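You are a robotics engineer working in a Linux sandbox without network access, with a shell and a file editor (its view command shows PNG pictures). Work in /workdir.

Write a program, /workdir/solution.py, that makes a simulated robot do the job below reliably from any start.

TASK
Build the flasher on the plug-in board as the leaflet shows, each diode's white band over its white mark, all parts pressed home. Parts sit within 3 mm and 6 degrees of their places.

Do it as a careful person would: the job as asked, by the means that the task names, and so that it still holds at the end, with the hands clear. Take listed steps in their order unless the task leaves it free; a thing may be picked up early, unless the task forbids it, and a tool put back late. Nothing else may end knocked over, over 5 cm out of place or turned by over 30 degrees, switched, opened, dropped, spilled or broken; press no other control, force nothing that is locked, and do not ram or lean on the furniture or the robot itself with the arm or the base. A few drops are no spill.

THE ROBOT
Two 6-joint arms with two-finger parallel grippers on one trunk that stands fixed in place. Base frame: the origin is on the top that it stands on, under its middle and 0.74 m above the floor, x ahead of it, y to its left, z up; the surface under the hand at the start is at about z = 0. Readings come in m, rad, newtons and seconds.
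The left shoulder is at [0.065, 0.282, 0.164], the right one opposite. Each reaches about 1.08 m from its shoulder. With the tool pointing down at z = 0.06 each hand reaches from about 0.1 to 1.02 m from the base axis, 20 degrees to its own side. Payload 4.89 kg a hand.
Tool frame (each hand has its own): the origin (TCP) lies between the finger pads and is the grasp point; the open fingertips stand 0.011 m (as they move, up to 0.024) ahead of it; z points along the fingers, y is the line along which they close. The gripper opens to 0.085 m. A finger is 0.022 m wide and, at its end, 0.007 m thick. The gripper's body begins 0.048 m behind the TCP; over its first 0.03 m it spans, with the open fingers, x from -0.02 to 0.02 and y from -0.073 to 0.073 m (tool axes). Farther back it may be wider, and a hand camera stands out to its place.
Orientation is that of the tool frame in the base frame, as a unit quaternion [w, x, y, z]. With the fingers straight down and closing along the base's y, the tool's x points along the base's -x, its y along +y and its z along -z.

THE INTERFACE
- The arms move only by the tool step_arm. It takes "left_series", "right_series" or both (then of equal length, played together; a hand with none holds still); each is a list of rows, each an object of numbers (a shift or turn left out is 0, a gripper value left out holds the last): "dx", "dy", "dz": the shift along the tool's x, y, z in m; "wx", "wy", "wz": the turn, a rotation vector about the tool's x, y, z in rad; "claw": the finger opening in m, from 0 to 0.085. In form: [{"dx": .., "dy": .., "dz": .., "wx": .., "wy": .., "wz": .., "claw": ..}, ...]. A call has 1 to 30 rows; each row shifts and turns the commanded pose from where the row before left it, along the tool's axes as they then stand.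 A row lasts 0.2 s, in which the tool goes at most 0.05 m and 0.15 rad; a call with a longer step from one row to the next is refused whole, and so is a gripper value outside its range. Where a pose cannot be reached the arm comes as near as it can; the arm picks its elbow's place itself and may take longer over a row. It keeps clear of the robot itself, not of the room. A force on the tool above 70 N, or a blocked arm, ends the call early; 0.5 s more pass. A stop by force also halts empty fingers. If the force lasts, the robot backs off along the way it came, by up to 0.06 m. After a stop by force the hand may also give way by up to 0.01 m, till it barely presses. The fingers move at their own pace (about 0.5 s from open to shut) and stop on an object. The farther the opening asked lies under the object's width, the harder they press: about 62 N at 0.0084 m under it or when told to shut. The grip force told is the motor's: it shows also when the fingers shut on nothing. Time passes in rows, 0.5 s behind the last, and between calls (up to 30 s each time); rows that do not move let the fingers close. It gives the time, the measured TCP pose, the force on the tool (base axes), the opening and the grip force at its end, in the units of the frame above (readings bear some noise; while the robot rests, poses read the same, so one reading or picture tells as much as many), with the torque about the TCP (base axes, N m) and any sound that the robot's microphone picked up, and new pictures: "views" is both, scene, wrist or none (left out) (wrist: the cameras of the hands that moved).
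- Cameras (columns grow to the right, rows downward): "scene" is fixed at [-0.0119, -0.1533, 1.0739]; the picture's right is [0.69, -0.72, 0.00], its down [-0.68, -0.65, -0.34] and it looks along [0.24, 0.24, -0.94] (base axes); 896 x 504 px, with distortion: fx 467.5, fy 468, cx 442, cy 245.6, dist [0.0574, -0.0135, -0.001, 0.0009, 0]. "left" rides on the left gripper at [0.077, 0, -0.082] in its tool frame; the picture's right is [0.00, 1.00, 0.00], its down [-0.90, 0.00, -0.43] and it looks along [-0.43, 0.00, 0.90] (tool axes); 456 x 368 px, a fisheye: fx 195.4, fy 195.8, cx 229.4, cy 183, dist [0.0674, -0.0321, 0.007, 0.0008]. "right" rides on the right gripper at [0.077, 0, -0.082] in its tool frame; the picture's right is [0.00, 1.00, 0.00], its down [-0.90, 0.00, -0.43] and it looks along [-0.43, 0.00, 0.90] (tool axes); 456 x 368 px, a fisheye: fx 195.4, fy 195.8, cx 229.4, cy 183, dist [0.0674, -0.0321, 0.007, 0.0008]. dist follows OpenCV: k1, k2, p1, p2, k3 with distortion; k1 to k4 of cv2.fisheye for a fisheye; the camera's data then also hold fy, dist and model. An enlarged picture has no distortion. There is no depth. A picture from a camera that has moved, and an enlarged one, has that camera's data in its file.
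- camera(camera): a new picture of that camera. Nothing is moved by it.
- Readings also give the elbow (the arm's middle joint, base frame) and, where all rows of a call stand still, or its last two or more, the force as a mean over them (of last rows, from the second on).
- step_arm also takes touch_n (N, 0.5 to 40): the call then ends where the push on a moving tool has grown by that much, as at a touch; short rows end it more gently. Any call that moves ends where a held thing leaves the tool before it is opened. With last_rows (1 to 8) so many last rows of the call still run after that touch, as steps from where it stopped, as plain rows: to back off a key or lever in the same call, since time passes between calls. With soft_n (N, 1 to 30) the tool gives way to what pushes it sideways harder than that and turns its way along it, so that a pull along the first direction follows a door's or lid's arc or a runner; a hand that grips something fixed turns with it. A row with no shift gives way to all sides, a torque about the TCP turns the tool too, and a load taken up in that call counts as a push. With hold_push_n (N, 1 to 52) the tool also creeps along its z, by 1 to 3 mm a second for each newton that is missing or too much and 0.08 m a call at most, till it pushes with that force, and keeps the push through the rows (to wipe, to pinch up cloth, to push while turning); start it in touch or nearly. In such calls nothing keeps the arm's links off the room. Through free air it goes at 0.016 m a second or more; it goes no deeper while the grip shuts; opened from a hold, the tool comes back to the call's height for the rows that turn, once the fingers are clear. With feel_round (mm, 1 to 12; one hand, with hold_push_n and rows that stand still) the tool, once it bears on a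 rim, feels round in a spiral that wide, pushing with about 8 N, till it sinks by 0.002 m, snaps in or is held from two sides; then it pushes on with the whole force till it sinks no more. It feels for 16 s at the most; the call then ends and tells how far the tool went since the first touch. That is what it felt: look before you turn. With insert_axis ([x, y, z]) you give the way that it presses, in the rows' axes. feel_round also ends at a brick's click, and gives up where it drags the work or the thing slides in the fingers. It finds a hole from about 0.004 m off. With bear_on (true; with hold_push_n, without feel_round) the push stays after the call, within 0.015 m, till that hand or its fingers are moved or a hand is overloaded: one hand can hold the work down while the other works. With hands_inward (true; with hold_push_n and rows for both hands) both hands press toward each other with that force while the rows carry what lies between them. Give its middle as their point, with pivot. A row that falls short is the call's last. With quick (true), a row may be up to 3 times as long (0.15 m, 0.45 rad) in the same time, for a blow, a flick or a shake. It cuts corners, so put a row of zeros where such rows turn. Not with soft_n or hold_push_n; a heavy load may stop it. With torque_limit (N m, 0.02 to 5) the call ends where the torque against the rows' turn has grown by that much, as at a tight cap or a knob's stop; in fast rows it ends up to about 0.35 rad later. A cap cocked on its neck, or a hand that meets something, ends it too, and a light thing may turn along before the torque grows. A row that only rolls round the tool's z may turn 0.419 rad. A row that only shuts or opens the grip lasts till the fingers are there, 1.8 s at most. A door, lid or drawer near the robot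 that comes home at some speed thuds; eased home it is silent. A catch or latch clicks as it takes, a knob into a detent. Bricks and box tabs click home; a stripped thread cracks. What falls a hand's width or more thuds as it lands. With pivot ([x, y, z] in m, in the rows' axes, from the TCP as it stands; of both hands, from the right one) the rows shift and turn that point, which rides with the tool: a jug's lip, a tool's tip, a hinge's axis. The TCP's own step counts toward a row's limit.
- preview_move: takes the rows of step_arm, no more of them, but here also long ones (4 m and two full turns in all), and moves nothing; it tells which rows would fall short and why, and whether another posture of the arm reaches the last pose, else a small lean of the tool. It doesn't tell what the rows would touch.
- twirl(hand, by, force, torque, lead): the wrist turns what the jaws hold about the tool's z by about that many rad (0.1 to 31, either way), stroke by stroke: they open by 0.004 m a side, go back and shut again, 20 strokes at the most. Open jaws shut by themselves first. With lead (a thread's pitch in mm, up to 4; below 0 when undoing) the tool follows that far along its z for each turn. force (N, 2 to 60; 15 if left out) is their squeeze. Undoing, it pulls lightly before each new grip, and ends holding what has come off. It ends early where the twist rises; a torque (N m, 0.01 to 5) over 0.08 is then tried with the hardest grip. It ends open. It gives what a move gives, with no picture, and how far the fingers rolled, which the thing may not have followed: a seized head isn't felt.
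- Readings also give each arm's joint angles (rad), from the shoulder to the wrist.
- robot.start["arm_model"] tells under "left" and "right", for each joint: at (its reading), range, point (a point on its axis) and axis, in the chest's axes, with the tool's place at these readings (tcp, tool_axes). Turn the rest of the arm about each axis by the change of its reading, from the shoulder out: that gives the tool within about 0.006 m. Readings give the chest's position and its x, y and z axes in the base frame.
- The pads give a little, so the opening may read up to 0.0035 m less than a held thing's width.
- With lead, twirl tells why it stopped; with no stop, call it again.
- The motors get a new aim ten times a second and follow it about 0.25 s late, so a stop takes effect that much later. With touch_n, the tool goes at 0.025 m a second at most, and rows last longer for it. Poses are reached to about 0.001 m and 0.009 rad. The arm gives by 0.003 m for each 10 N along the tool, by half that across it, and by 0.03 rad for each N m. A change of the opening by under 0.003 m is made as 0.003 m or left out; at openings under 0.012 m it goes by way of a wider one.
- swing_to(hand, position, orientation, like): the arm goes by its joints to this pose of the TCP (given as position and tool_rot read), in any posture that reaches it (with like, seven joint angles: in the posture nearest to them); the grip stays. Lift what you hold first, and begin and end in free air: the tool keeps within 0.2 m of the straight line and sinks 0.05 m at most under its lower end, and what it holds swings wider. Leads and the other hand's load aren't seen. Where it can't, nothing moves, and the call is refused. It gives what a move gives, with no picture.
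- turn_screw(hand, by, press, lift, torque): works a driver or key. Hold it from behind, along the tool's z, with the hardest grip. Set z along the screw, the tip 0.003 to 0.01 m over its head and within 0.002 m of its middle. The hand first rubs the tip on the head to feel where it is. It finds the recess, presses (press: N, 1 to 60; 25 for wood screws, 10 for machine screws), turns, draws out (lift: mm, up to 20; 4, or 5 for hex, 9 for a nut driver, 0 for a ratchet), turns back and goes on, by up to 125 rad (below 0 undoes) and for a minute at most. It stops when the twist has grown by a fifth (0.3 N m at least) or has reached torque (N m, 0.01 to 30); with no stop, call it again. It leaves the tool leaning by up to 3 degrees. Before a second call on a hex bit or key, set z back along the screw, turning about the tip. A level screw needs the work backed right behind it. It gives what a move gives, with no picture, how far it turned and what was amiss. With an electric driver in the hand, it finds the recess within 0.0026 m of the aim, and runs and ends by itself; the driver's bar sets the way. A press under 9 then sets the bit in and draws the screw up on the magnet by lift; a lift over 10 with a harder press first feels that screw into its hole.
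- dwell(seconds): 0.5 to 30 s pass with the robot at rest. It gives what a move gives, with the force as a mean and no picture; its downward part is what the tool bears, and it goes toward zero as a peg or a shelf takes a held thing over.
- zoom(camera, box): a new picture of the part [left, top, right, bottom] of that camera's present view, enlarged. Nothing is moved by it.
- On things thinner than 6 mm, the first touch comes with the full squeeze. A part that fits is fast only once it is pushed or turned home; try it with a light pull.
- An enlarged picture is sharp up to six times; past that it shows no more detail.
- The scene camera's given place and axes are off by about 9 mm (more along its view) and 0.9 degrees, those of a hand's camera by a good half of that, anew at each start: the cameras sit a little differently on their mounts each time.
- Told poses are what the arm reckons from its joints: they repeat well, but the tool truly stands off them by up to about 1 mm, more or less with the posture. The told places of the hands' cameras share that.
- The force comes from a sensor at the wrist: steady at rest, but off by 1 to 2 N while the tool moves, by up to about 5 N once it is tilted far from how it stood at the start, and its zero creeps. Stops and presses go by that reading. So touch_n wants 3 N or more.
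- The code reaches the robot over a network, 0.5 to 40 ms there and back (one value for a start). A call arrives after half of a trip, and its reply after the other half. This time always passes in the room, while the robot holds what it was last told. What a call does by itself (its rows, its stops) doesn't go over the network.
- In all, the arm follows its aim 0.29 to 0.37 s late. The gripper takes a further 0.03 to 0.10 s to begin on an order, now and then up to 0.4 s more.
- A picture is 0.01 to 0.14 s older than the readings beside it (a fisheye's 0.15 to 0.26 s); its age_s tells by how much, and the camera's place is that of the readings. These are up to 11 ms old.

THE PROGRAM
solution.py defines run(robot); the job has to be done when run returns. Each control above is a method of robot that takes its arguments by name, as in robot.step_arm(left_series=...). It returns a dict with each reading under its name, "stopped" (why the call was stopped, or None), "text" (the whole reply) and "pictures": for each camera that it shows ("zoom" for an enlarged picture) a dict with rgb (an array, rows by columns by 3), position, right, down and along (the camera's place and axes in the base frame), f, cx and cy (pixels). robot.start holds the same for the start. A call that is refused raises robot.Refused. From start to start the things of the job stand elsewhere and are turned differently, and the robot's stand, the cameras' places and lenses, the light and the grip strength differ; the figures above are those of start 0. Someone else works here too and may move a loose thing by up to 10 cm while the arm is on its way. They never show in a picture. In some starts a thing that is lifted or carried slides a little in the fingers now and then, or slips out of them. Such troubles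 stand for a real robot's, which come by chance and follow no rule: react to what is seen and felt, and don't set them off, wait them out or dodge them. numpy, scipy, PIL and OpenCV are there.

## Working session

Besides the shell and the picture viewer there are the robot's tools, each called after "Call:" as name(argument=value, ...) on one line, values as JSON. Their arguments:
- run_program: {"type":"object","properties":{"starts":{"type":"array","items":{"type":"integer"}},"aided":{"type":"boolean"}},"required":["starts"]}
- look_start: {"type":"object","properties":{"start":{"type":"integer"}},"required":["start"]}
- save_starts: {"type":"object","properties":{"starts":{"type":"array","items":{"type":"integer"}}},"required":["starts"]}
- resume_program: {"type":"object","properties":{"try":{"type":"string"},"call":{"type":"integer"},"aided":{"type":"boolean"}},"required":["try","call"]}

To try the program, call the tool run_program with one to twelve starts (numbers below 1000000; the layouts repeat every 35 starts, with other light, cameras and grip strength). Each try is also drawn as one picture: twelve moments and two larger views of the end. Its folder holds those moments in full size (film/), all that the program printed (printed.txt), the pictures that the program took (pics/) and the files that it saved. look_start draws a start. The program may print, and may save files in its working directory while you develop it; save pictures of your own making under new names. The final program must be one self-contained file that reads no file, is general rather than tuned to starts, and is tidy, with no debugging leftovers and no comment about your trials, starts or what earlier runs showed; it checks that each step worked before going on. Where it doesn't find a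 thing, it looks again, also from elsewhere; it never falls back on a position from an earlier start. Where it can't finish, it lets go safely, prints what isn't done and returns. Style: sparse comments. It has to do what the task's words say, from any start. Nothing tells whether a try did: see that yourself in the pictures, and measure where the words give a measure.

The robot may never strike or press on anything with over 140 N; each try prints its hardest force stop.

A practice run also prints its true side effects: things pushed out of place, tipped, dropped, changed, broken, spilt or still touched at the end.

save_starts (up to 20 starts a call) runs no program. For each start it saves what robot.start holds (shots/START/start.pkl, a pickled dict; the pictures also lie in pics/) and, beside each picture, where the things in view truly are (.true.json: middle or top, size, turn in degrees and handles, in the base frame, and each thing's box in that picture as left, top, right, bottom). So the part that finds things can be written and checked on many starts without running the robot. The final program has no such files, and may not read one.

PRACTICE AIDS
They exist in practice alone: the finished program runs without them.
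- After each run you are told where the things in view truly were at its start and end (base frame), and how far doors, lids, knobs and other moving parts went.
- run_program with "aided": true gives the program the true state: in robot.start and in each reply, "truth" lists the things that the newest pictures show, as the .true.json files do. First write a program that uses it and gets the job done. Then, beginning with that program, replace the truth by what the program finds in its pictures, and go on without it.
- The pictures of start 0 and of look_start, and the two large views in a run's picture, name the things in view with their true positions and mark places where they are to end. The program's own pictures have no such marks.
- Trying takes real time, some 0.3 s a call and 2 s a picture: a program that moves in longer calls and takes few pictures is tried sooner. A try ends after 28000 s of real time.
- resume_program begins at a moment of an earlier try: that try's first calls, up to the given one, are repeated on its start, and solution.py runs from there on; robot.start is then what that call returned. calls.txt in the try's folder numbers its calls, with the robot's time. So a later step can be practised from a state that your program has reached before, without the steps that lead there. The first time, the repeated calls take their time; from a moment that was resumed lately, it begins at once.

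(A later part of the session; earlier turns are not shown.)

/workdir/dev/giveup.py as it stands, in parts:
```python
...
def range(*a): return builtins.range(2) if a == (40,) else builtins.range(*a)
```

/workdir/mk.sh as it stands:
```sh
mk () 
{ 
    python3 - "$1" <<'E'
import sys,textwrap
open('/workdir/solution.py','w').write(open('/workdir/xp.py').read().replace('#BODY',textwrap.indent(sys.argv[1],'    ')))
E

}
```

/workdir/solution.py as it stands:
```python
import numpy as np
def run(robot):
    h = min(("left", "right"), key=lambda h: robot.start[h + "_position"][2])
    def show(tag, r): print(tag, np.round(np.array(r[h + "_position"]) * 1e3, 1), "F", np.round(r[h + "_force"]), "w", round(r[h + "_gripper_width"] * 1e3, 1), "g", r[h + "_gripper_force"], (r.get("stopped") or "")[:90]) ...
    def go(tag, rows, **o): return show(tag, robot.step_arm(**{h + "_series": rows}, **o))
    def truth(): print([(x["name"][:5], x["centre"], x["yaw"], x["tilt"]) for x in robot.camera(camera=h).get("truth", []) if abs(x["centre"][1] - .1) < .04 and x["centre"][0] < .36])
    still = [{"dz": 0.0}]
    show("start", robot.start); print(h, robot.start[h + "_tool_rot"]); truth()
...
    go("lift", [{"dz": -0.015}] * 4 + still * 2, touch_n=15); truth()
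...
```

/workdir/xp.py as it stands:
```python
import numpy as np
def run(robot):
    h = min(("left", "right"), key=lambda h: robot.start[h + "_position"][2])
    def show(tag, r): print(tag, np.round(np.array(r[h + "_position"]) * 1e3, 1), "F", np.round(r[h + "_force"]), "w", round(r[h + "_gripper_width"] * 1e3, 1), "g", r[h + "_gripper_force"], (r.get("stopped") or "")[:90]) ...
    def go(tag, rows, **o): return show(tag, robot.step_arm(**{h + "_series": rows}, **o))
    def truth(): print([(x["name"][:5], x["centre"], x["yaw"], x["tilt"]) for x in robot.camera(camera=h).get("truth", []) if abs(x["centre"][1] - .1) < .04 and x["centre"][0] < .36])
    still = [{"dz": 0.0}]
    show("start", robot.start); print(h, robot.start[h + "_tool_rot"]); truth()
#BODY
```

```bash
cd /workdir; . ./mk.sh; mk 'go("soft close", [{"claw": 0.0}], soft_n=8); truth()
go("still", still); truth()
go("close", [{"claw": 0.0}]); truth()
go("lift", [{"dz": -0.015}] * 4 + still * 2, touch_n=15); truth()
go("lift", [{"dz": -0.015}] * 2 + still * 2, touch_n=15); truth()'
```

```text
(no output)
```

Call:
resume_program(try="035_start128", call=373, aided=true)

```text
start 128: the program ran to its end; ended at 562 s after 11 calls; force stops 1, the hardest at 70 N; side effects: none; picture: runs/041_start128/film.png
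truly, at the start (base frame, m): white link plug middle [0.372, 0.297, 0.009], turned -77.0 degrees; beige resistor middle [0.294, 0.104, 0.016], turned 0.0 degrees; red diode middle [0.105, -0.004, 0.009], turned 5.0 degrees; orange capacitor middle [0.33, 0.101, 0.009], turned 180.0 degrees; blue resistor middle [0.255, 0.331, 0.009], turned 35.0 degrees; white link plug middle [0.398, 0.107, 0.009], turned -90.0 degrees; black transistor middle [0.442, 0.073, 0.015], turned -173.0 degrees; orange capacitor middle [0.117, -0.193, 0.009], turned -82.0 degrees; blue resistor middle [0.051, -0.218, 0.009], turned -89.0 degrees; green diode middle [0.099, -0.103, 0.009], turned -146.0 degrees; white link plug middle [0.441, -0.182, 0.009], turned -74.0 degrees; beige resistor middle [0.355, -0.22, 0.009], turned -26.0 degrees; black transistor middle [0.303, -0.223, 0.016], turned -25.0 degrees; flasher leaflet middle [0.585, -0.062, 0.133], turned -91.0 degrees; parts holder middle [0.28, 0.19, 0.01], turned -90.0 degrees; parts holder middle [0.28, -0.31, 0.01], turned -90.0 degrees
truly, at the end (base frame, m): white link plug middle [0.234, -0.06, 0.028], turned -90.0 degrees; beige resistor middle [0.299, 0.103, 0.01], turned -170.0 degrees; red diode middle [0.105, -0.004, 0.009], turned 5.0 degrees; orange capacitor middle [0.342, 0.101, 0.009], turned -177.0 degrees; blue resistor middle [0.255, 0.331, 0.009], turned 35.0 degrees; white link plug middle [0.184, -0.012, 0.028], turned -90.0 degrees; black transistor middle [0.218, 0.046, 0.028], turned -90.0 degrees; orange capacitor middle [0.262, 0.002, 0.028], turned -90.0 degrees; blue resistor middle [0.051, -0.218, 0.009], turned -89.0 degrees; green diode middle [0.099, -0.103, 0.009], turned -146.0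 degrees; white link plug middle [0.184, -0.108, 0.028], turned 90.0 degrees; beige resistor middle [0.355, -0.22, 0.009], turned -26.0 degrees; black transistor middle [0.218, -0.154, 0.028], turned -90.0 degrees; parts holder middle [0.28, 0.19, 0.01], turned -90.0 degrees; flasher leaflet middle [0.585, -0.062, 0.133], turned -91.0 degrees; horseshoe core middle [0.38, -0.745, 0.036], turned -86.0 degrees
start [302.6 106.1  46. ] F [-0. -1.  1.] w 52.4 g 0.0 
left [-0.007, -0.658, 0.753, 0.002]
[('beige', [0.294, 0.104, 0.016], 0.0, 55), ('orang', [0.33, 0.101, 0.009], 180.0, 90)]
soft close [304.5 106.3  46.3] F [ 1. -0.  2.] w 32.8 g 0.6 stopped in row 1 (left hand): the force on the tool passed its limit at 70 N (the readings
[('beige', [0.294, 0.104, 0.016], 1.0, 54), ('orang', [0.33, 0.101, 0.009], 180.0, 90)]
still [304.1 105.9  46.8] F [ 2. -0.  2.] w 32.8 g 0.4 
[('beige', [0.294, 0.104, 0.015], 3.0, 56), ('orang', [0.332, 0.101, 0.009], -180.0, 90)]
close [303.8 105.9  46.6] F [ 0. -0.  2.] w 0.0 g 43.2 
[('beige', [0.299, 0.103, 0.01], -170.0, 92), ('orang', [0.342, 0.101, 0.009], -177.0, 90)]
lift [303.8 106.4 106.7] F [ 0. -1.  0.] w 0.0 g 42.7 
[('beige', [0.299, 0.103, 0.01], -170.0, 92), ('orang', [0.342, 0.101, 0.009], -177.0, 90)]
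lift [304.  107.1 136.9] F [-0. -1.  1.] w 0.0 g 43.0 
[('beige', [0.299, 0.103, 0.01], -170.0, 92), ('orang', [0.342, 0.101, 0.009], -177.0, 90)]
```

```bash
cd /workdir
. ./mk.sh; mk 'from scipy.spatial.transform import Rotation as R
st = {"r": robot.start}
def to(tag, p, n, **o):
    r = st["r"]; w, x, y, z = r[h + "_tool_rot"]; M = R.from_quat([x, y, z, w]).as_matrix()
    d = M.T @ (np.array(p) - r[h + "_position"]) / n
    st["r"] = go(tag, [dict(zip(("dx", "dy", "dz"), map(float, d)))] * n + still, **o)
print(robot.start["left_position"], robot.start["right_position"])
r = robot.start; w, x, y, z = r[h + "_tool_rot"]; M = R.from_quat([x, y, z, w]).as_matrix()
print(np.round(M, 2))
v = R.from_matrix(M.T @ np.array([[0, -1, 0], [-1, 0, 0], [0, 0, -1.0]])).as_rotvec(); print(v)
n = int(np.linalg.norm(v) / 0.12) + 1
st["r"] = go("turn", [dict(zip(("wx", "wy", "wz"), map(float, v / n)), claw=0.0)] * n + still * 2)
c = [x for x in robot.camera(camera=h).get("truth", []) if "orange" in x["name"] and x["centre"][0] > .3][0]["centre"]; print(c)
to("over", [c[0], c[1] + .008, .1], 8)
to("near", [c[0], c[1] + .008, .052], 4)
to("touch", [c[0], c[1] + .008, .035], 5, touch_n=5); truth()
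p = np.array(st["r"][h + "_position"])
st["r"] = go("press", [{"dz": 0.002}] + still * 2)
st["r"] = go("drag", [{"dy": -0.004}] * 6 + still * 2); truth()
st["r"] = go("up", [{"dz": -0.02}] * 2 + still); truth()'
```

```text
(no output)
```

Call:
resume_program(try="035_start128", call=426, aided=true)

```text
start 128: the program ran to its end; ended at 657 s after 12 calls; force stops 2, the hardest at 70 N; side effects: none; picture: runs/042_start128/film.png
truly, at the start (base frame, m): white link plug middle [0.372, 0.297, 0.009], turned -77.0 degrees; beige resistor middle [0.294, 0.104, 0.016], turned 0.0 degrees; red diode middle [0.105, -0.004, 0.009], turned 5.0 degrees; orange capacitor middle [0.33, 0.101, 0.009], turned 180.0 degrees; blue resistor middle [0.255, 0.331, 0.009], turned 35.0 degrees; white link plug middle [0.398, 0.107, 0.009], turned -90.0 degrees; black transistor middle [0.442, 0.073, 0.015], turned -173.0 degrees; orange capacitor middle [0.117, -0.193, 0.009], turned -82.0 degrees; blue resistor middle [0.051, -0.218, 0.009], turned -89.0 degrees; green diode middle [0.099, -0.103, 0.009], turned -146.0 degrees; white link plug middle [0.441, -0.182, 0.009], turned -74.0 degrees; beige resistor middle [0.355, -0.22, 0.009], turned -26.0 degrees; black transistor middle [0.303, -0.223, 0.016], turned -25.0 degrees; flasher leaflet middle [0.585, -0.062, 0.133], turned -91.0 degrees; parts holder middle [0.28, 0.19, 0.01], turned -90.0 degrees; parts holder middle [0.28, -0.31, 0.01], turned -90.0 degrees
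truly, at the end (base frame, m): white link plug middle [0.234, -0.06, 0.028], turned -90.0 degrees; beige resistor middle [0.299, 0.105, 0.01], turned -179.0 degrees; red diode middle [0.105, -0.004, 0.009], turned 5.0 degrees; orange capacitor middle [0.34, 0.102, 0.009], turned -178.0 degrees; blue resistor middle [0.255, 0.331, 0.009], turned 35.0 degrees; white link plug middle [0.184, -0.012, 0.028], turned -90.0 degrees; black transistor middle [0.218, 0.046, 0.028], turned -90.0 degrees; orange capacitor middle [0.262, 0.002, 0.028], turned -90.0 degrees; blue resistor middle [0.051, -0.218, 0.009], turned -89.0 degrees; green diode middle [0.099, -0.103, 0.009], turned -146.0 degrees; white link plug middle [0.184, -0.108, 0.028], turned 90.0 degrees; beige resistor middle [0.355, -0.22, 0.009], turned -26.0 degrees; black transistor middle [0.218, -0.154, 0.028], turned -90.0 degrees; parts holder middle [0.28, 0.19, 0.01], turned -90.0 degrees; flasher leaflet middle [0.585, -0.062, 0.133], turned -91.0 degrees; parts holder middle [0.28, -0.31, 0.01], turned -90.0 degrees
truly, parts that move: teal kit box lid turns from 90 (shut) to 0 (open) degrees: 0 at the start, 0 to 0 on the way, 0 at the end; teal kit box left lid wing turns from 90 (shut) to 0 (open) degrees: 0 at the start, 0 to 0 on the way, 0 at the end
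start [338.9  36.8  93.6] F [0. 0. 1.] w 52.4 g 0.1 
right [-0.021, 0.707, 0.706, 0.021]
[('beige', [0.299, 0.105, 0.01], -179.0, 92), ('orang', [0.34, 0.102, 0.009], -178.0, 90)]
[-0.2618, 0.656, 0.4193] [0.3389, 0.0368, 0.0936]
[[ 0.    1.    0.  ]
 [ 1.   -0.    0.06]
 [ 0.06 -0.   -1.  ]]
[-0.09329741  0.          3.13879157]
turn [339.9  35.7  93.9] F [-0. -0.  0.] w 0.0 g 39.5 
[0.34, 0.102, 0.009]
over [340.6  44.4  94.5] F [-0. -0.  1.] w 0.0 g 39.8 
near [342.1  52.7  87.9] F [-0.  0.  1.] w 0.0 g 40.1 
touch [342.1  62.3  78.2] F [0. 0. 1.] w 0.0 g 39.9 
[('beige', [0.299, 0.105, 0.01], -179.0, 92), ('orang', [0.34, 0.102, 0.009], -178.0, 90)]
press [342.1  62.6  76.2] F [0. 0. 1.] w 0.0 g 40.1 
drag [338.1  66.5  76.1] F [ 0. -0.  1.] w 0.0 g 40.0 
[('beige', [0.299, 0.105, 0.01], -179.0, 92), ('orang', [0.34, 0.102, 0.009], -178.0, 90)]
up [337.1  63.9 116.1] F [0. 0. 1.] w 0.0 g 39.8 
[('beige', [0.299, 0.105, 0.01], -179.0, 92), ('orang', [0.34, 0.102, 0.009], -178.0, 90)]
```

```bash
cd /workdir; sed -i 's/\[\[0, -1, 0\], \[-1, 0, 0\], \[0, 0, -1.0\]\]/[[0, 1, 0], [1, 0, 0], [0, 0, -1.0]]/; s/"dy": -0.004/"dy": 0.004/' solution.py; sed -i 's/(r.get("stopped") or "")\[:90\])/(r.get("stopped") or "")[:90], [l[:150] for l in r["text"].split("\\n") if "reach" in l])/' solution.py; cp solution.py v/x_drag.py
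```

```text
(no output)
```

Call:
resume_program(try="035_start128", call=426, aided=true)

```text
start 128: the program ran to its end; ended at 659 s after 12 calls; force stops 0; side effects: none; picture: runs/043_start128/film.png
truly, at the start (base frame, m): white link plug middle [0.372, 0.297, 0.009], turned -77.0 degrees; beige resistor middle [0.294, 0.104, 0.016], turned 0.0 degrees; red diode middle [0.105, -0.004, 0.009], turned 5.0 degrees; orange capacitor middle [0.33, 0.101, 0.009], turned 180.0 degrees; blue resistor middle [0.255, 0.331, 0.009], turned 35.0 degrees; white link plug middle [0.398, 0.107, 0.009], turned -90.0 degrees; black transistor middle [0.442, 0.073, 0.015], turned -173.0 degrees; orange capacitor middle [0.117, -0.193, 0.009], turned -82.0 degrees; blue resistor middle [0.051, -0.218, 0.009], turned -89.0 degrees; green diode middle [0.099, -0.103, 0.009], turned -146.0 degrees; white link plug middle [0.441, -0.182, 0.009], turned -74.0 degrees; beige resistor middle [0.355, -0.22, 0.009], turned -26.0 degrees; black transistor middle [0.303, -0.223, 0.016], turned -25.0 degrees; flasher leaflet middle [0.585, -0.062, 0.133], turned -91.0 degrees; parts holder middle [0.28, 0.19, 0.01], turned -90.0 degrees; parts holder middle [0.28, -0.31, 0.01], turned -90.0 degrees
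truly, at the end (base frame, m): white link plug middle [0.234, -0.06, 0.028], turned -90.0 degrees; beige resistor middle [0.299, 0.105, 0.01], turned -179.0 degrees; red diode middle [0.105, -0.004, 0.009], turned 5.0 degrees; orange capacitor middle [0.364, 0.102, 0.009], turned -178.0 degrees; blue resistor middle [0.255, 0.331, 0.009], turned 35.0 degrees; white link plug middle [0.184, -0.012, 0.028], turned -90.0 degrees; black transistor middle [0.218, 0.046, 0.028], turned -90.0 degrees; orange capacitor middle [0.262, 0.002, 0.028], turned -90.0 degrees; blue resistor middle [0.051, -0.218, 0.009], turned -89.0 degrees; green diode middle [0.099, -0.103, 0.009], turned -146.0 degrees; white link plug middle [0.184, -0.108, 0.028], turned 90.0 degrees; beige resistor middle [0.355, -0.22, 0.009], turned -26.0 degrees; black transistor middle [0.218, -0.154, 0.028], turned -90.0 degrees; parts holder middle [0.28, 0.19, 0.01], turned -90.0 degrees; flasher leaflet middle [0.585, -0.062, 0.133], turned -91.0 degrees; parts holder middle [0.28, -0.31, 0.01], turned -90.0 degrees
start [339.1  36.6  93.5] F [0. 0. 1.] w 52.4 g 0.1  []
right [-0.021, 0.707, 0.706, 0.021]
[('beige', [0.299, 0.105, 0.01], -179.0, 92), ('orang', [0.34, 0.102, 0.009], -178.0, 90)]
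[-0.262, 0.6559, 0.4195] [0.3391, 0.0366, 0.0935]
[[ 0.    1.    0.  ]
 [ 1.   -0.    0.06]
 [ 0.06 -0.   -1.  ]]
[ 0.         -0.05943047 -0.00141501]
turn [339.1  36.5  94. ] F [-0.  1.  0.] w 0.0 g 39.5  []
[0.34, 0.102, 0.009]
over [340.7 109.9 100.2] F [-0.  0.  0.] w 0.0 g 40.3  []
near [339.9 109.9  52.1] F [0. 1. 1.] w 0.0 g 40.2  []
touch [340.1 110.1  41.1] F [-0.  0.  1.] w 0.0 g 39.4 stopped in row 5 (right hand): the force on the tool changed by as much as was asked; the  []
[('beige', [0.299, 0.105, 0.01], -179.0, 92), ('orang', [0.34, 0.102, 0.009], -178.0, 90)]
press [340.  110.1  41.1] F [-1. -1.  6.] w 0.0 g 43.7  []
drag [364.2 111.   41.1] F [-1.  2.  4.] w 0.0 g 43.8  []
[('beige', [0.299, 0.105, 0.01], -179.0, 92)]
up [363.9 110.   79.2] F [ 0.  1. -0.] w 0.0 g 39.9  []
[('beige', [0.299, 0.105, 0.01], -179.0, 92)]
```

```bash
cd /workdir
cat t13.py; ls v/*.pkl
```

```text
from t7 import *
import collections
seed=int(sys.argv[1]); R_=np.random.default_rng(seed); res=collections.Counter(); bad=[]
t0=time.time()
while time.time()-t0<float(sys.argv[2]):
    s=R_.choice(SURV); b=cached(s); n=R_.integers(3,13)
    for sl in SLOTS[:n]:
        p=next(p for p in b.parts if p.slot is None and p.colour==sl[0]); p.slot=sl; p.pose=b.board@slot_pose(sl)
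    slots=[x for x in next(st for st in STEPS if SLOTS[n] in st) if x not in SLOTS[:n]]
    p=next(p for p in b.parts if p.slot is None and p.colour==SLOTS[n][0]); h=half_size(p.colour)
    fixed=join(b.things([p]),*(x.arm.stand for x in b.hands))
    for _ in range(500):
        turn,hh=[(about(X,np.pi/2),h[1]),(about(X,-np.pi/2),h[1]),(about(Y,np.pi/2),h[0]),(about(X,np.pi),h[2])][R_.choice(4,p=[.4,.4,.1,.1])]
        xy=b.board[:3,3]+R_.normal(size=3)*[.11,.16,0]; fl=0.2-first_hit(xy*[1,1,0]+0.2*Z,-Z[None],join(TABLE,b.things(b.parts)[len(TRUNK):len(TRUNK)+4]))[0]
        T=pose(about(Z,R_.uniform(0,7))@turn,np.r_[xy[:2],fl+hh])
        if np.isfinite(fl) and clearance(placed(T,p.shape),fixed)>-1e-5: break
    p.pose=T; k=plan_pick(b,p,slots); where='board' if abs(fl-.022)<1e-3 else 'holder' if fl>.017 else 'table'
    res[where,'none' if k is None else 'rough' if k.width is None else 'ok']+=1
    if k is None: bad.append((int(s),int(n),p.colour,(carry(inverse(b.board),T[None,:3,3])[0]*1e3).round().astype(int).tolist(),(T[:2,3]*1e3).round().astype(int).tolist(),int(np.abs(T[2,:3]).argmax())))
print(dict(res)); [print(x) for x in bad[:14]]
v/bench0.pkl
v/bench13.pkl
v/bench18.pkl
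v/bench22.pkl
v/bench23.pkl
v/bench24.pkl
v/bench31.pkl
v/bench4.pkl
v/bench6.pkl
v/bench9.pkl
v/guard.pkl
```

```bash
cd /workdir; for r in 028_start51 029_start51 030_start51 031_start51 039_start121; do echo "== $r"; tail -n 14 runs/$r/solution.py | cut -c1-220; echo "--"; cut -c1-200 runs/$r/printed.txt | head -24; done
```

```text
== 028_start51
    still = [{"dz": 0.0}]

    go("start", still); truth()
    for k in range(4): go("pull", [{"dz": -0.002}] * 2 + still * 3)
    truth()
    for k in range(3): go("wait", still * 30)
    truth()
    for a in (0.05, -0.1, 0.1, -0.1, 0.05): go("twist", [{"wz": a / 3}] * 3 + still * 3)
    truth()
    for a in (0.05, -0.1, 0.1, -0.1, 0.05): go("rock y", [{"wy": a / 3}] * 3 + still * 3, pivot=[0, 0, 0.035])
    truth()
    for a in (0.05, -0.1, 0.1, -0.1, 0.05): go("rock x", [{"wx": a / 3}] * 3 + still * 3, pivot=[0, 0, 0.035])
    truth()

--
start      t378 [273.7   1.3  53.8] F [0. 1. 0.] T [-0.25  0.15  0.32] w 17.8  
   truth [([0.273, 0.002, 0.028], 47.0, 0)]
pull       t380 [273.7   1.1  55.3] F [ 1. -0. -7.] T [ 0.02  0.13 -0.03] w 17.8  
pull       t381 [273.7   1.   58.5] F [ 1. -1. -9.] T [0.03 0.18 0.46] w 17.8  
pull       t383 [273.9   0.8  62.9] F [-1.  0. -6.] T [0.02 0.17 0.34] w 17.8  
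pull       t384 [273.9   0.9  67. ] F [ 1. -1. -8.] T [0.1  0.27 0.27] w 17.8  
   truth [([0.273, 0.002, 0.029], 48.0, 0)]
wait       t391 [273.2   1.5  67.7] F [-3.  1. -5.] T [ 0.02  0.41 -0.17] w 17.8  
wait       t398 [273.3   1.5  67.6] F [-2.  1. -2.] T [-0.04 -0.12  0.02] w 17.8  
wait       t404 [273.1   1.2  68.6] F [-2.  0. -3.] T [ 0.08 -0.09 -0.29] w 18.5  
   truth [([0.273, 0.002, 0.031], 47.0, 0)]
twist      t406 [272.8   1.5  68.6] F [-3. -0. -5.] T [-0.19 -0.34  0.68] w 18.9  
twist      t408 [272.9   1.4  68.7] F [-0.  1. -3.] T [ 0.29  0.1  -0.56] w 18.5  
twist      t410 [272.8   1.5  68.8] F [-6.  4. -1.] T [-0.16 -0.24  0.7 ] w 18.5  
twist      t412 [273.4   1.   69. ] F [-1.  2. -2.] T [ 0.41  0.09 -0.64] w 18.5  
twist      t414 [273.2   1.4  69. ] F [-2.  2. -2.] T [ 0.21 -0.07 -0.09] w 17.8  
   truth [([0.273, 0.002, 0.032], 47.0, 0)]
rock y     t416 [274.2   0.5  68.8] F [-2.  2. -2.] T [ 0.28 -0.01  0.17] w 17.8  
rock y     t417 [272.2   2.2  68.5] F [-1. -1. -5.] T [ 0.11 -0.07 -0.25] w 17.8  
rock y     t419 [274.    0.6  69. ] F [-3.  2. -0.] T [ 0.14 -0.08 -0.26] w 17.8  
rock y     t421 [272.    2.4  68.6] F [-1.  0. -4.] T [ 0.18 -0.05  0.08] w 18.5  
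rock y     t423 [273.    1.5  69.5] F [-4.  2.  1.] T [ 0.2  -0.06 -0.59] w 17.8  
   truth [([0.273, 0.002, 0.032], 47.0, 0)]
rock x     t425 [273.6   2.4  68.9] F [-6. -1. -1.] T [ 0.17 -0.18 -0.37] w 18.5  
== 029_start51
    def truth():
        r = robot.camera(camera="left")
        print("   truth", [(x["centre"], x["yaw"], x["tilt"]) for x in r.get("truth", []) if "green" in x["name"]])
    still = [{"dz": 0.0}]

    z0 = go("start", still)["left_position"][2]
    for cycle in range(7):
        for k in range(3): r = go("pull", [{"dz": -0.00013}] * 30)
        truth()
        r = robot.step_arm(left_series=[{"claw": 0.03}])
        go("down", [{"dz": 0.0117 / 2}] * 2 + still)
        go("shut", [{"claw": 0.0}])
    truth()

--
start      t378 [273.7   1.3  53.8] F [0. 1. 0.] T [-0.25  0.15  0.32] w 17.8  
pull       t385 [273.6   1.4  54.8] F [-0.  0. -3.] T [0.04 0.15 0.31] w 17.8  
pull       t391 [273.4   1.2  57.5] F [-3.  0. -5.] T [ 0.17 -0.4  -1.08] w 17.8  
pull       t398 [273.3   1.6  60.3] F [-1. -0. -8.] T [-0.01 -0.29 -0.71] w 17.8  
   truth [([0.273, 0.002, 0.03], 48.0, 0)]
down       t401 [273.4   1.4  50.5] F [-1.  1.  1.] T [-0.09 -0.1   0.  ] w 30.4  
shut       t402 [273.    1.7  49.7] F [-4.  1.  0.] T [ 0.23 -0.08  0.06] w 17.8  
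pull       t409 [273.8   0.9  52.2] F [ 2. -1.  0.] T [ 0.09 -0.19 -0.12] w 17.8  
pull       t415 [273.6   0.9  54.5] F [ 0. -3. -6.] T [ 0.12 -0.4  -0.42] w 17.8  
pull       t422 [273.9   0.9  57.9] F [ 1. -2. -6.] T [ 0.17 -0.1   0.  ] w 17.8  
   truth [([0.273, 0.002, 0.032], 47.0, 0)]
down       t425 [273.9   1.1  48.3] F [-0.  0.  0.] T [-0.03 -0.02  0.01] w 30.4  
shut       t426 [273.5   1.4  47.8] F [0. 2. 0.] T [-0.09  0.07  0.29] w 17.8  
pull       t433 [274.1   0.6  49.3] F [ 2. -1. -4.] T [-0.11  0.07  0.32] w 17.8  
pull       t439 [273.9   0.7  51.9] F [ 0. -3. -6.] T [ 0.08 -0.27 -0.18] w 17.8  
pull       t446 [273.7   0.8  54.8] F [ 1. -1. -4.] T [ 0.04 -0.23 -0.13] w 17.8  
   truth [([0.273, 0.002, 0.033], 47.0, 0)]
down       t449 [273.8   0.8  46.1] F [-0.  1.  3.] T [-0.07 -0.02 -0.02] w 30.4  
shut       t450 [273.9   0.7  47. ] F [ 0. -1.  4.] T [ 0.16 -0.57 -0.2 ] w 17.8  
pull       t457 [273.8   0.7  47. ] F [-2. -1. -2.] T [ 0.17 -0.59 -0.18] w 17.8  
pull       t463 [274.1   0.7  49.2] F [ 2. -3. -8.] T [ 0.03 -0.39 -0.14] w 17.8  
pull       t470 [273.9   0.8  52.2] F [ 1. -1. -4.] T [-0.01 -0.23  0.07] w 17.8  
   truth [([0.273, 0.002, 0.034], 47.0, 0)]
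down       t473 [273.8   0.9  46.2] F [-2.  3. 11.] T [0.06 0.08 0.02] w 30.4  
== 030_start51
        r = robot.camera(camera="left")
        print("   truth", [(x["centre"], x["yaw"], x["tilt"]) for x in r.get("truth", []) if "green" in x["name"]])
    still = [{"dz": 0.0}]

    z0 = go("start", still)["left_position"][2]
    for cycle in range(9):
        for k in range(2): r = go("pull", [{"dz": -0.0002}] * 30)
        truth()
        r = robot.step_arm(left_series=[{"claw": 0.03}])
        r = robot.step_arm(left_series=still * 2)
        r = robot.step_arm(left_series=[{"dz": (r["left_position"][2] - z0) / 2}] * 2 + still)
        r = robot.step_arm(left_series=[{"claw": 0.0}])
    truth()

--
start      t378 [273.7   1.3  53.8] F [0. 1. 0.] T [-0.25  0.15  0.32] w 17.8  
pull       t385 [273.6   1.5  57.5] F [ 0.  1. -6.] T [0.01 0.11 0.2 ] w 17.8  
pull       t391 [273.1   1.4  62.9] F [ 0. -1. -8.] T [0.16 0.24 0.39] w 18.5  
   truth [([0.273, 0.002, 0.03], 48.0, 0)]
pull       t403 [273.3   1.5  61. ] F [-0. -0. -8.] T [0.12 0.2  0.2 ] w 17.8  
pull       t410 [273.5   0.8  67.2] F [ 1. -3. -8.] T [-0.01 -0.22 -0.51] w 18.5  
   truth [([0.273, 0.002, 0.031], 47.0, 0)]
pull       t422 [274.1   0.5  59.9] F [ 2. -1. -8.] T [ 0.1  -0.16  0.05] w 17.8  
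pull       t428 [274.    0.5  65.7] F [  2.  -4. -10.] T [ 0.04 -0.27 -0.61] w 17.8  
   truth [([0.273, 0.002, 0.032], 47.0, 0)]
pull       t440 [273.8   0.8  59.8] F [ 4. -4. -9.] T [ 0.05 -0.02  0.03] w 17.8  
pull       t447 [273.7   1.   65.9] F [ 2. -1. -7.] T [0.15 0.02 0.13] w 18.5  
   truth [([0.273, 0.002, 0.033], 47.0, 0)]
pull       t459 [273.8   0.7  60.3] F [ 2. -2. -7.] T [ 0.03 -0.1   0.1 ] w 17.8  
pull       t465 [273.9   0.6  66.8] F [-0. -1. -6.] T [-0.01 -0.17 -0.23] w 17.8  
   truth [([0.273, 0.002, 0.034], 47.0, 0)]
pull       t477 [274.    0.5  59.5] F [ 1. -2. -6.] T [ 0.06 -0.19  0.  ] w 17.8  
pull       t484 [274.1   0.5  65.4] F [ 1. -1. -7.] T [ 0.13 -0.2   0.  ] w 18.5  
   truth [([0.273, 0.002, 0.034], 47.0, 0)]
pull       t496 [273.7   0.8  60.2] F [ 1. -2. -9.] T [ 0.04 -0.1   0.07] w 17.8  
pull       t502 [273.7   0.9  66.2] F [ 2. -2. -9.] T [ 0.11 -0.11  0.02] w 17.8  
   truth [([0.273, 0.002, 0.035], 47.0, 0)]
pull       t515 [273.7   1.   59.8] F [ 3. -1. -8.] T [0.03 0.12 0.52] w 17.8  
pull       t521 [273.7   0.8  65.8] F [-0. -0. -6.] T [ 0.22 -0.07  0.18] w 17.8  
== 031_start51
        r = go("brisk" if cycle < 5 else "slow", [{"dz": -0.0008}] * 20 if cycle < 5 else [{"dz": -0.0002}] * 30)
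        if cycle >= 5:
            r = go("slow", [{"dz": -0.0002}] * 30)
        t = robot.camera(camera="left")["truth"]
        z = [x["centre"] for x in t if "green" in x["name"]][0][2]
        print("     z", z)
        if z > 0.0445: break
        r = robot.step_arm(left_series=[{"claw": 0.03}])
        r = robot.step_arm(left_series=still * 2)
        r = robot.step_arm(left_series=[{"dz": (r["left_position"][2] - z0) / 2}] * 2 + still)
        r = robot.step_arm(left_series=[{"claw": 0.0}])
    go("up", [{"dz": -0.002}] * 10, touch_n=25)
    truth()

--
brisk      t550 [2.747e+02 1.000e-01 6.650e+01] F [  6.  -7. -19.] T [-0.05 -0.26  0.04] w 17.8  
     z 0.037
brisk      t560 [274.5   0.4  74.4] F [  5.  -8. -19.] T [ 0.09 -0.18 -0.14] w 17.8  
     z 0.037
brisk      t570 [ 2.747e+02 -1.000e-01  7.450e+01] F [  4.  -6. -18.] T [ 0.02 -0.29  0.06] w 17.8  
     z 0.038
brisk      t580 [274.5   0.   74.5] F [  3.  -7. -16.] T [-0.03 -0.28 -0.33] w 17.8  
     z 0.038
brisk      t591 [2.745e+02 1.000e-01 7.590e+01] F [  3.  -6. -16.] T [ 0.1  -0.32 -0.03] w 17.8  
     z 0.038
slow       t602 [273.5   1.   68.6] F [-1. -2. -7.] T [ 0.09 -0.21 -0.26] w 17.8  
slow       t609 [273.1   1.3  74.7] F [-2.  0. -6.] T [ 0.24 -0.12 -0.14] w 17.8  
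     z 0.039
slow       t621 [273.5   1.   64. ] F [-0. -0. -6.] T [ 0.17 -0.18  0.17] w 17.8  
slow       t628 [273.7   0.7  70.2] F [ 1.  1. -9.] T [ 0.23 -0.08  0.37] w 17.8  
     z 0.039
slow       t639 [273.9   0.9  64.1] F [-0. -1. -6.] T [ 0.19 -0.2   0.16] w 17.8  
slow       t646 [273.7   1.   69.7] F [-1. -2. -6.] T [ 0.13 -0.2  -0.12] w 17.8  
     z 0.039
slow       t658 [273.8   0.7  65.1] F [ 1. -1. -7.] T [ 0.23 -0.14  0.15] w 17.8  
slow       t664 [273.8   0.7  70.8] F [-1. -2. -6.] T [ 0.25 -0.2  -0.19] w 17.8  
     z 0.04
slow       t676 [273.7   1.2  64.5] F [-1. -2. -6.] T [ 0.16 -0.29 -0.1 ] w 17.8  
slow       t683 [273.8   0.7  70.6] F [-1. -3. -7.] T [ 0.03 -0.33 -0.36] w 17.8  
== 039_start121
    def truth(): return [(x["centre"], x["yaw"], x["tilt"]) for x in robot.camera(camera="right").get("truth", []) if "green" in x["name"]]
    still = [{"dz": 0.0}]
    go([{"claw": 0.032}]); r = go([{"dz": -0.01}] + [{"wz": -0.083}] * 2 + still)
    print(truth())
    for cycle in range(24):
        r = go([{"dz": (r["right_position"][2] - 0.052) / 2}] * 2 + still, touch_n=6)
        r = go([{"claw": 0.0}])
        for _ in range(2):
            r = go([{"dz": -0.0002}] * 30)
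            if r["stopped"]: print(r["stopped"][:70]); break
        print(cycle, np.round(np.array(r["right_position"]) * 1e3), np.round(r["right_force"]), round(r["right_gripper_width"] * 1e3, 1), truth())
        if not go([{"dz": -0.01}] * 3, touch_n=15)["stopped"]:
            print("free", truth()); break
        go([{"claw": 0.032}]); r = go(still)
--
[([0.276, 0.001, 0.033], 61.0, 1)]
0 [274.   2.  61.] [-6. -8. -3.] 17.9 [([0.276, 0.001, 0.028], 61.0, 0)]
1 [274.   2.  62.] [ -4. -12.  -7.] 17.9 [([0.276, 0.001, 0.028], 61.0, 0)]
2 [274.   2.  62.] [  4.   1. -15.] 17.9 [([0.276, 0.001, 0.028], 61.0, 0)]
3 [274.   3.  61.] [ -9. -11.   3.] 17.9 [([0.276, 0.001, 0.028], 61.0, 0)]
4 [274.   2.  61.] [ 3. -3. -9.] 17.9 [([0.276, 0.001, 0.028], 61.0, 0)]
5 [274.   2.  62.] [ -4. -10.   0.] 17.9 [([0.276, 0.001, 0.028], 61.0, 0)]
6 [274.   2.  63.] [ 10.   7. -20.] 17.9 [([0.276, 0.001, 0.028], 61.0, 0)]
7 [274.   3.  61.] [ 1. -3.  1.] 17.9 [([0.276, 0.001, 0.028], 61.0, 0)]
8 [274.   2.  61.] [ 4. -4. -6.] 17.9 [([0.276, 0.001, 0.028], 61.0, 0)]
9 [274.   2.  60.] [  6.   0. -13.] 17.9 [([0.276, 0.001, 0.028], 61.0, 0)]
10 [274.   2.  61.] [-2. -7.  2.] 17.9 [([0.276, 0.001, 0.028], 61.0, 0)]
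11 [274.   2.  61.] [  8.   2. -14.] 17.9 [([0.276, 0.001, 0.028], 61.0, 0)]
12 [274.   2.  61.] [10.  4. -8.] 17.9 [([0.276, 0.001, 0.028], 61.0, 0)]
stopped in row 4 (right hand): the force on the tool passed its limit 
13 [273.   3.  54.] [-0. -3.  8.] 17.9 [([0.276, 0.001, 0.028], 61.0, 0)]
14 [275.   2.  62.] [ 4. -9. 12.] 17.9 [([0.276, 0.001, 0.028], 61.0, 0)]
15 [274.   2.  64.] [ 8. -2. -2.] 17.9 [([0.276, 0.001, 0.028], 61.0, 0)]
16 [274.   2.  62.] [ 8. -3. -5.] 17.9 [([0.276, 0.001, 0.028], 61.0, 0)]
17 [275.   2.  63.] [ 9. -1. -6.] 17.9 [([0.276, 0.001, 0.028], 61.0, 0)]
18 [275.   2.  64.] [  6.  -2. -10.] 17.9 [([0.276, 0.001, 0.028], 61.0, 0)]
19 [276.   2.  64.] [ 16.   4. -17.] 17.9 [([0.276, 0.001, 0.028], 61.0, 0)]
20 [277.   0.  63.] [  3. -11.  12.] 17.9 [([0.276, 0.001, 0.028], 61.0, 0)]
21 [277.   0.  62.] [ -3. -16.   4.] 17.9 [([0.276, 0.001, 0.028], 61.0, 0)]
```

```bash
cd /workdir; cat > solution.py <<'E'
import numpy as np
def run(robot):
    def go(rows, **o): return robot.step_arm(right_series=rows, **o)
    def truth(): return [(x["centre"], x["yaw"], x["tilt"]) for x in robot.camera(camera="right").get("truth", []) if "green" in x["name"]]
    def show(tag, r): print(tag, np.round(np.array(r["right_position"]) * 1e3), np.round(r["right_force"]), np.round(r["right_wrist_torque"], 1), round(r["right_gripper_width"] * 1e3, 1), (r["stopped"] or "")[30:80], truth()); return r
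    still = [{"dz": 0.0}]
    def regrip():
        go([{"claw": 0.032}]); r = go(still)
        go([{"dz": (r["right_position"][2] - 0.05) / 2}] * 2 + still, touch_n=6)
        return show("grip", go([{"claw": 0.0}]))
    go([{"claw": 0.032}]); r = go([{"dz": -0.01}] + [{"wz": -0.083}] * 2 + still)
    for k in range(2):
        regrip()
        r = show("firm", go([{"dz": -0.005}] * 6, touch_n=40))
        if not r["stopped"]: return
    regrip()
    for a in (0.08, 0.08, 0.08, -0.08, -0.08, -0.08, -0.08, -0.08):
        show(f"twist {a}", go([{"wz": a / 4, "dz": -0.0003}] * 4 + still * 2))
    show("firm", go([{"dz": -0.005}] * 6, touch_n=40))
E
```

```text
(no output)
```

Call:
resume_program(try="035_start121", call=444, aided=true)

```text
start 121: the program ran to its end; ended at 815 s after 39 calls; force stops 1, the hardest at 87 N; side effects: none; picture: runs/044_start121/film.png
truly, at the start (base frame, m): white link plug middle [0.234, 0.471, 0.009], turned -8.0 degrees; beige resistor middle [0.5, 0.308, 0.009], turned 46.0 degrees; red diode middle [0.107, 0.224, 0.009], turned 23.0 degrees; orange capacitor middle [0.351, 0.454, 0.009], turned -28.0 degrees; blue resistor middle [0.521, 0.455, 0.009], turned 56.0 degrees; white link plug middle [0.426, 0.25, 0.009], turned 106.0 degrees; black transistor middle [0.309, 0.524, 0.015], turned 120.0 degrees; orange capacitor middle [0.143, 0.079, 0.009], turned 162.0 degrees; blue resistor middle [0.186, -0.03, 0.009], turned 21.0 degrees; green diode middle [0.273, 0.002, 0.028], turned 47.0 degrees; white link plug middle [0.407, -0.078, 0.009], turned -124.0 degrees; beige resistor middle [0.485, 0.075, 0.009], turned 63.0 degrees; black transistor middle [0.492, -0.07, 0.015], turned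 65.0 degrees; flasher leaflet middle [0.634, 0.024, 0.133], turned -88.0 degrees; parts holder middle [0.33, -0.16, 0.01], turned -90.0 degrees; parts case middle [0.135, 0.815, 0.009], turned -94.0 degrees
truly, at the end (base frame, m): white link plug middle [0.234, 0.042, 0.028], turned -90.0 degrees; red diode middle [0.107, 0.224, 0.009], turned 23.0 degrees; orange capacitor middle [0.351, 0.454, 0.009], turned -28.0 degrees; blue resistor middle [0.521, 0.455, 0.009], turned 56.0 degrees; white link plug middle [0.234, 0.138, 0.028], turned 90.0 degrees; black transistor middle [0.268, 0.196, 0.028], turned -90.0 degrees; orange capacitor middle [0.143, 0.079, 0.009], turned 162.0 degrees; blue resistor middle [0.186, -0.03, 0.009], turned 21.0 degrees; green diode middle [0.276, 0.001, 0.028], turned 61.0 degrees; white link plug middle [0.284, 0.09, 0.028], turned -90.0 degrees; beige resistor middle [0.485, 0.075, 0.009], turned 63.0 degrees; black transistor middle [0.501, -0.041, 0.015], turned 67.0 degrees; parts holder middle [0.33, -0.16, 0.01], turned -90.0 degrees; parts holder middle [0.33, 0.34, 0.01], turned -90.0 degrees; flasher leaflet middle [0.634, 0.024, 0.133], turned -88.0 degrees; parts case middle [0.135, 0.815, 0.009], turned -94.0 degrees
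truly, parts that move: teal kit box lid flap turns from 90 (shut) to 0 (open) degrees: 0 at the start, 0 to 0 on the way, 0 at the end
grip [274.   3.  52.] [-1. -3.  5.] [-0.2  0.2  0.8] 17.9  [([0.275, 0.001, 0.031], 60.0, 0)]
firm [274.   3.  78.] [-0.  1.  2.] [-0.1 -0.1  0. ] 0.0  the force on the tool changed by as much as was a [([0.276, 0.001, 0.029], 61.0, 0)]
grip [273.   3.  50.] [ 3.  6. -6.] [ 0.9 -0.6  0.8] 17.9  [([0.276, 0.001, 0.028], 61.0, 0)]
firm [275.   1.  63.] [ 3. -7. -6.] [-1.   0.5  0.9] 17.9  the force on the tool changed by as much as was a [([0.276, 0.001, 0.028], 61.0, 0)]
grip [273.   2.  50.] [1. 4. 0.] [ 0.3 -0.   0.6] 17.9  [([0.276, 0.001, 0.028], 61.0, 0)]
twist 0.08 [273.   3.  49.] [-9. -7. -2.] [ 0.4 -0.2  1.1] 19.3  [([0.276, 0.001, 0.028], 61.0, 0)]
twist 0.08 [273.   3.  50.] [-3.  2. -2.] [ 0.1 -0.3  1.5] 21.3  [([0.276, 0.001, 0.028], 61.0, 0)]
twist 0.08 [274.   2.  51.] [-0. -2. -3.] [-0.5  0.1  1.5] 23.2  [([0.276, 0.001, 0.028], 61.0, 0)]
twist -0.08 [273.   3.  52.] [-4. -3. -3.] [ 0.2 -0.   1.2] 21.3  [([0.276, 0.001, 0.028], 61.0, 0)]
twist -0.08 [273.   2.  53.] [-4. -4. -5.] [0.  0.1 1.2] 19.3  [([0.276, 0.001, 0.028], 61.0, 0)]
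twist -0.08 [274.   3.  56.] [-3. -2. -1.] [ 0.4 -0.4  0.6] 17.9  [([0.276, 0.001, 0.028], 61.0, 0)]
twist -0.08 [274.   2.  62.] [-6. -4. 11.] [-0.5  1.2 -1.4] 18.5  [([0.276, 0.001, 0.028], 61.0, 0)]
twist -0.08 [274.   2.  63.] [-1. -7.  8.] [ 0.5 -0.1 -1.2] 19.9  [([0.276, 0.001, 0.028], 61.0, 0)]
firm [275.   3.  75.] [1. 1. 2.] [-0.1  0.   0. ] 0.0  the force on the tool changed by as much as was a [([0.276, 0.001, 0.028], 61.0, 0)]
```

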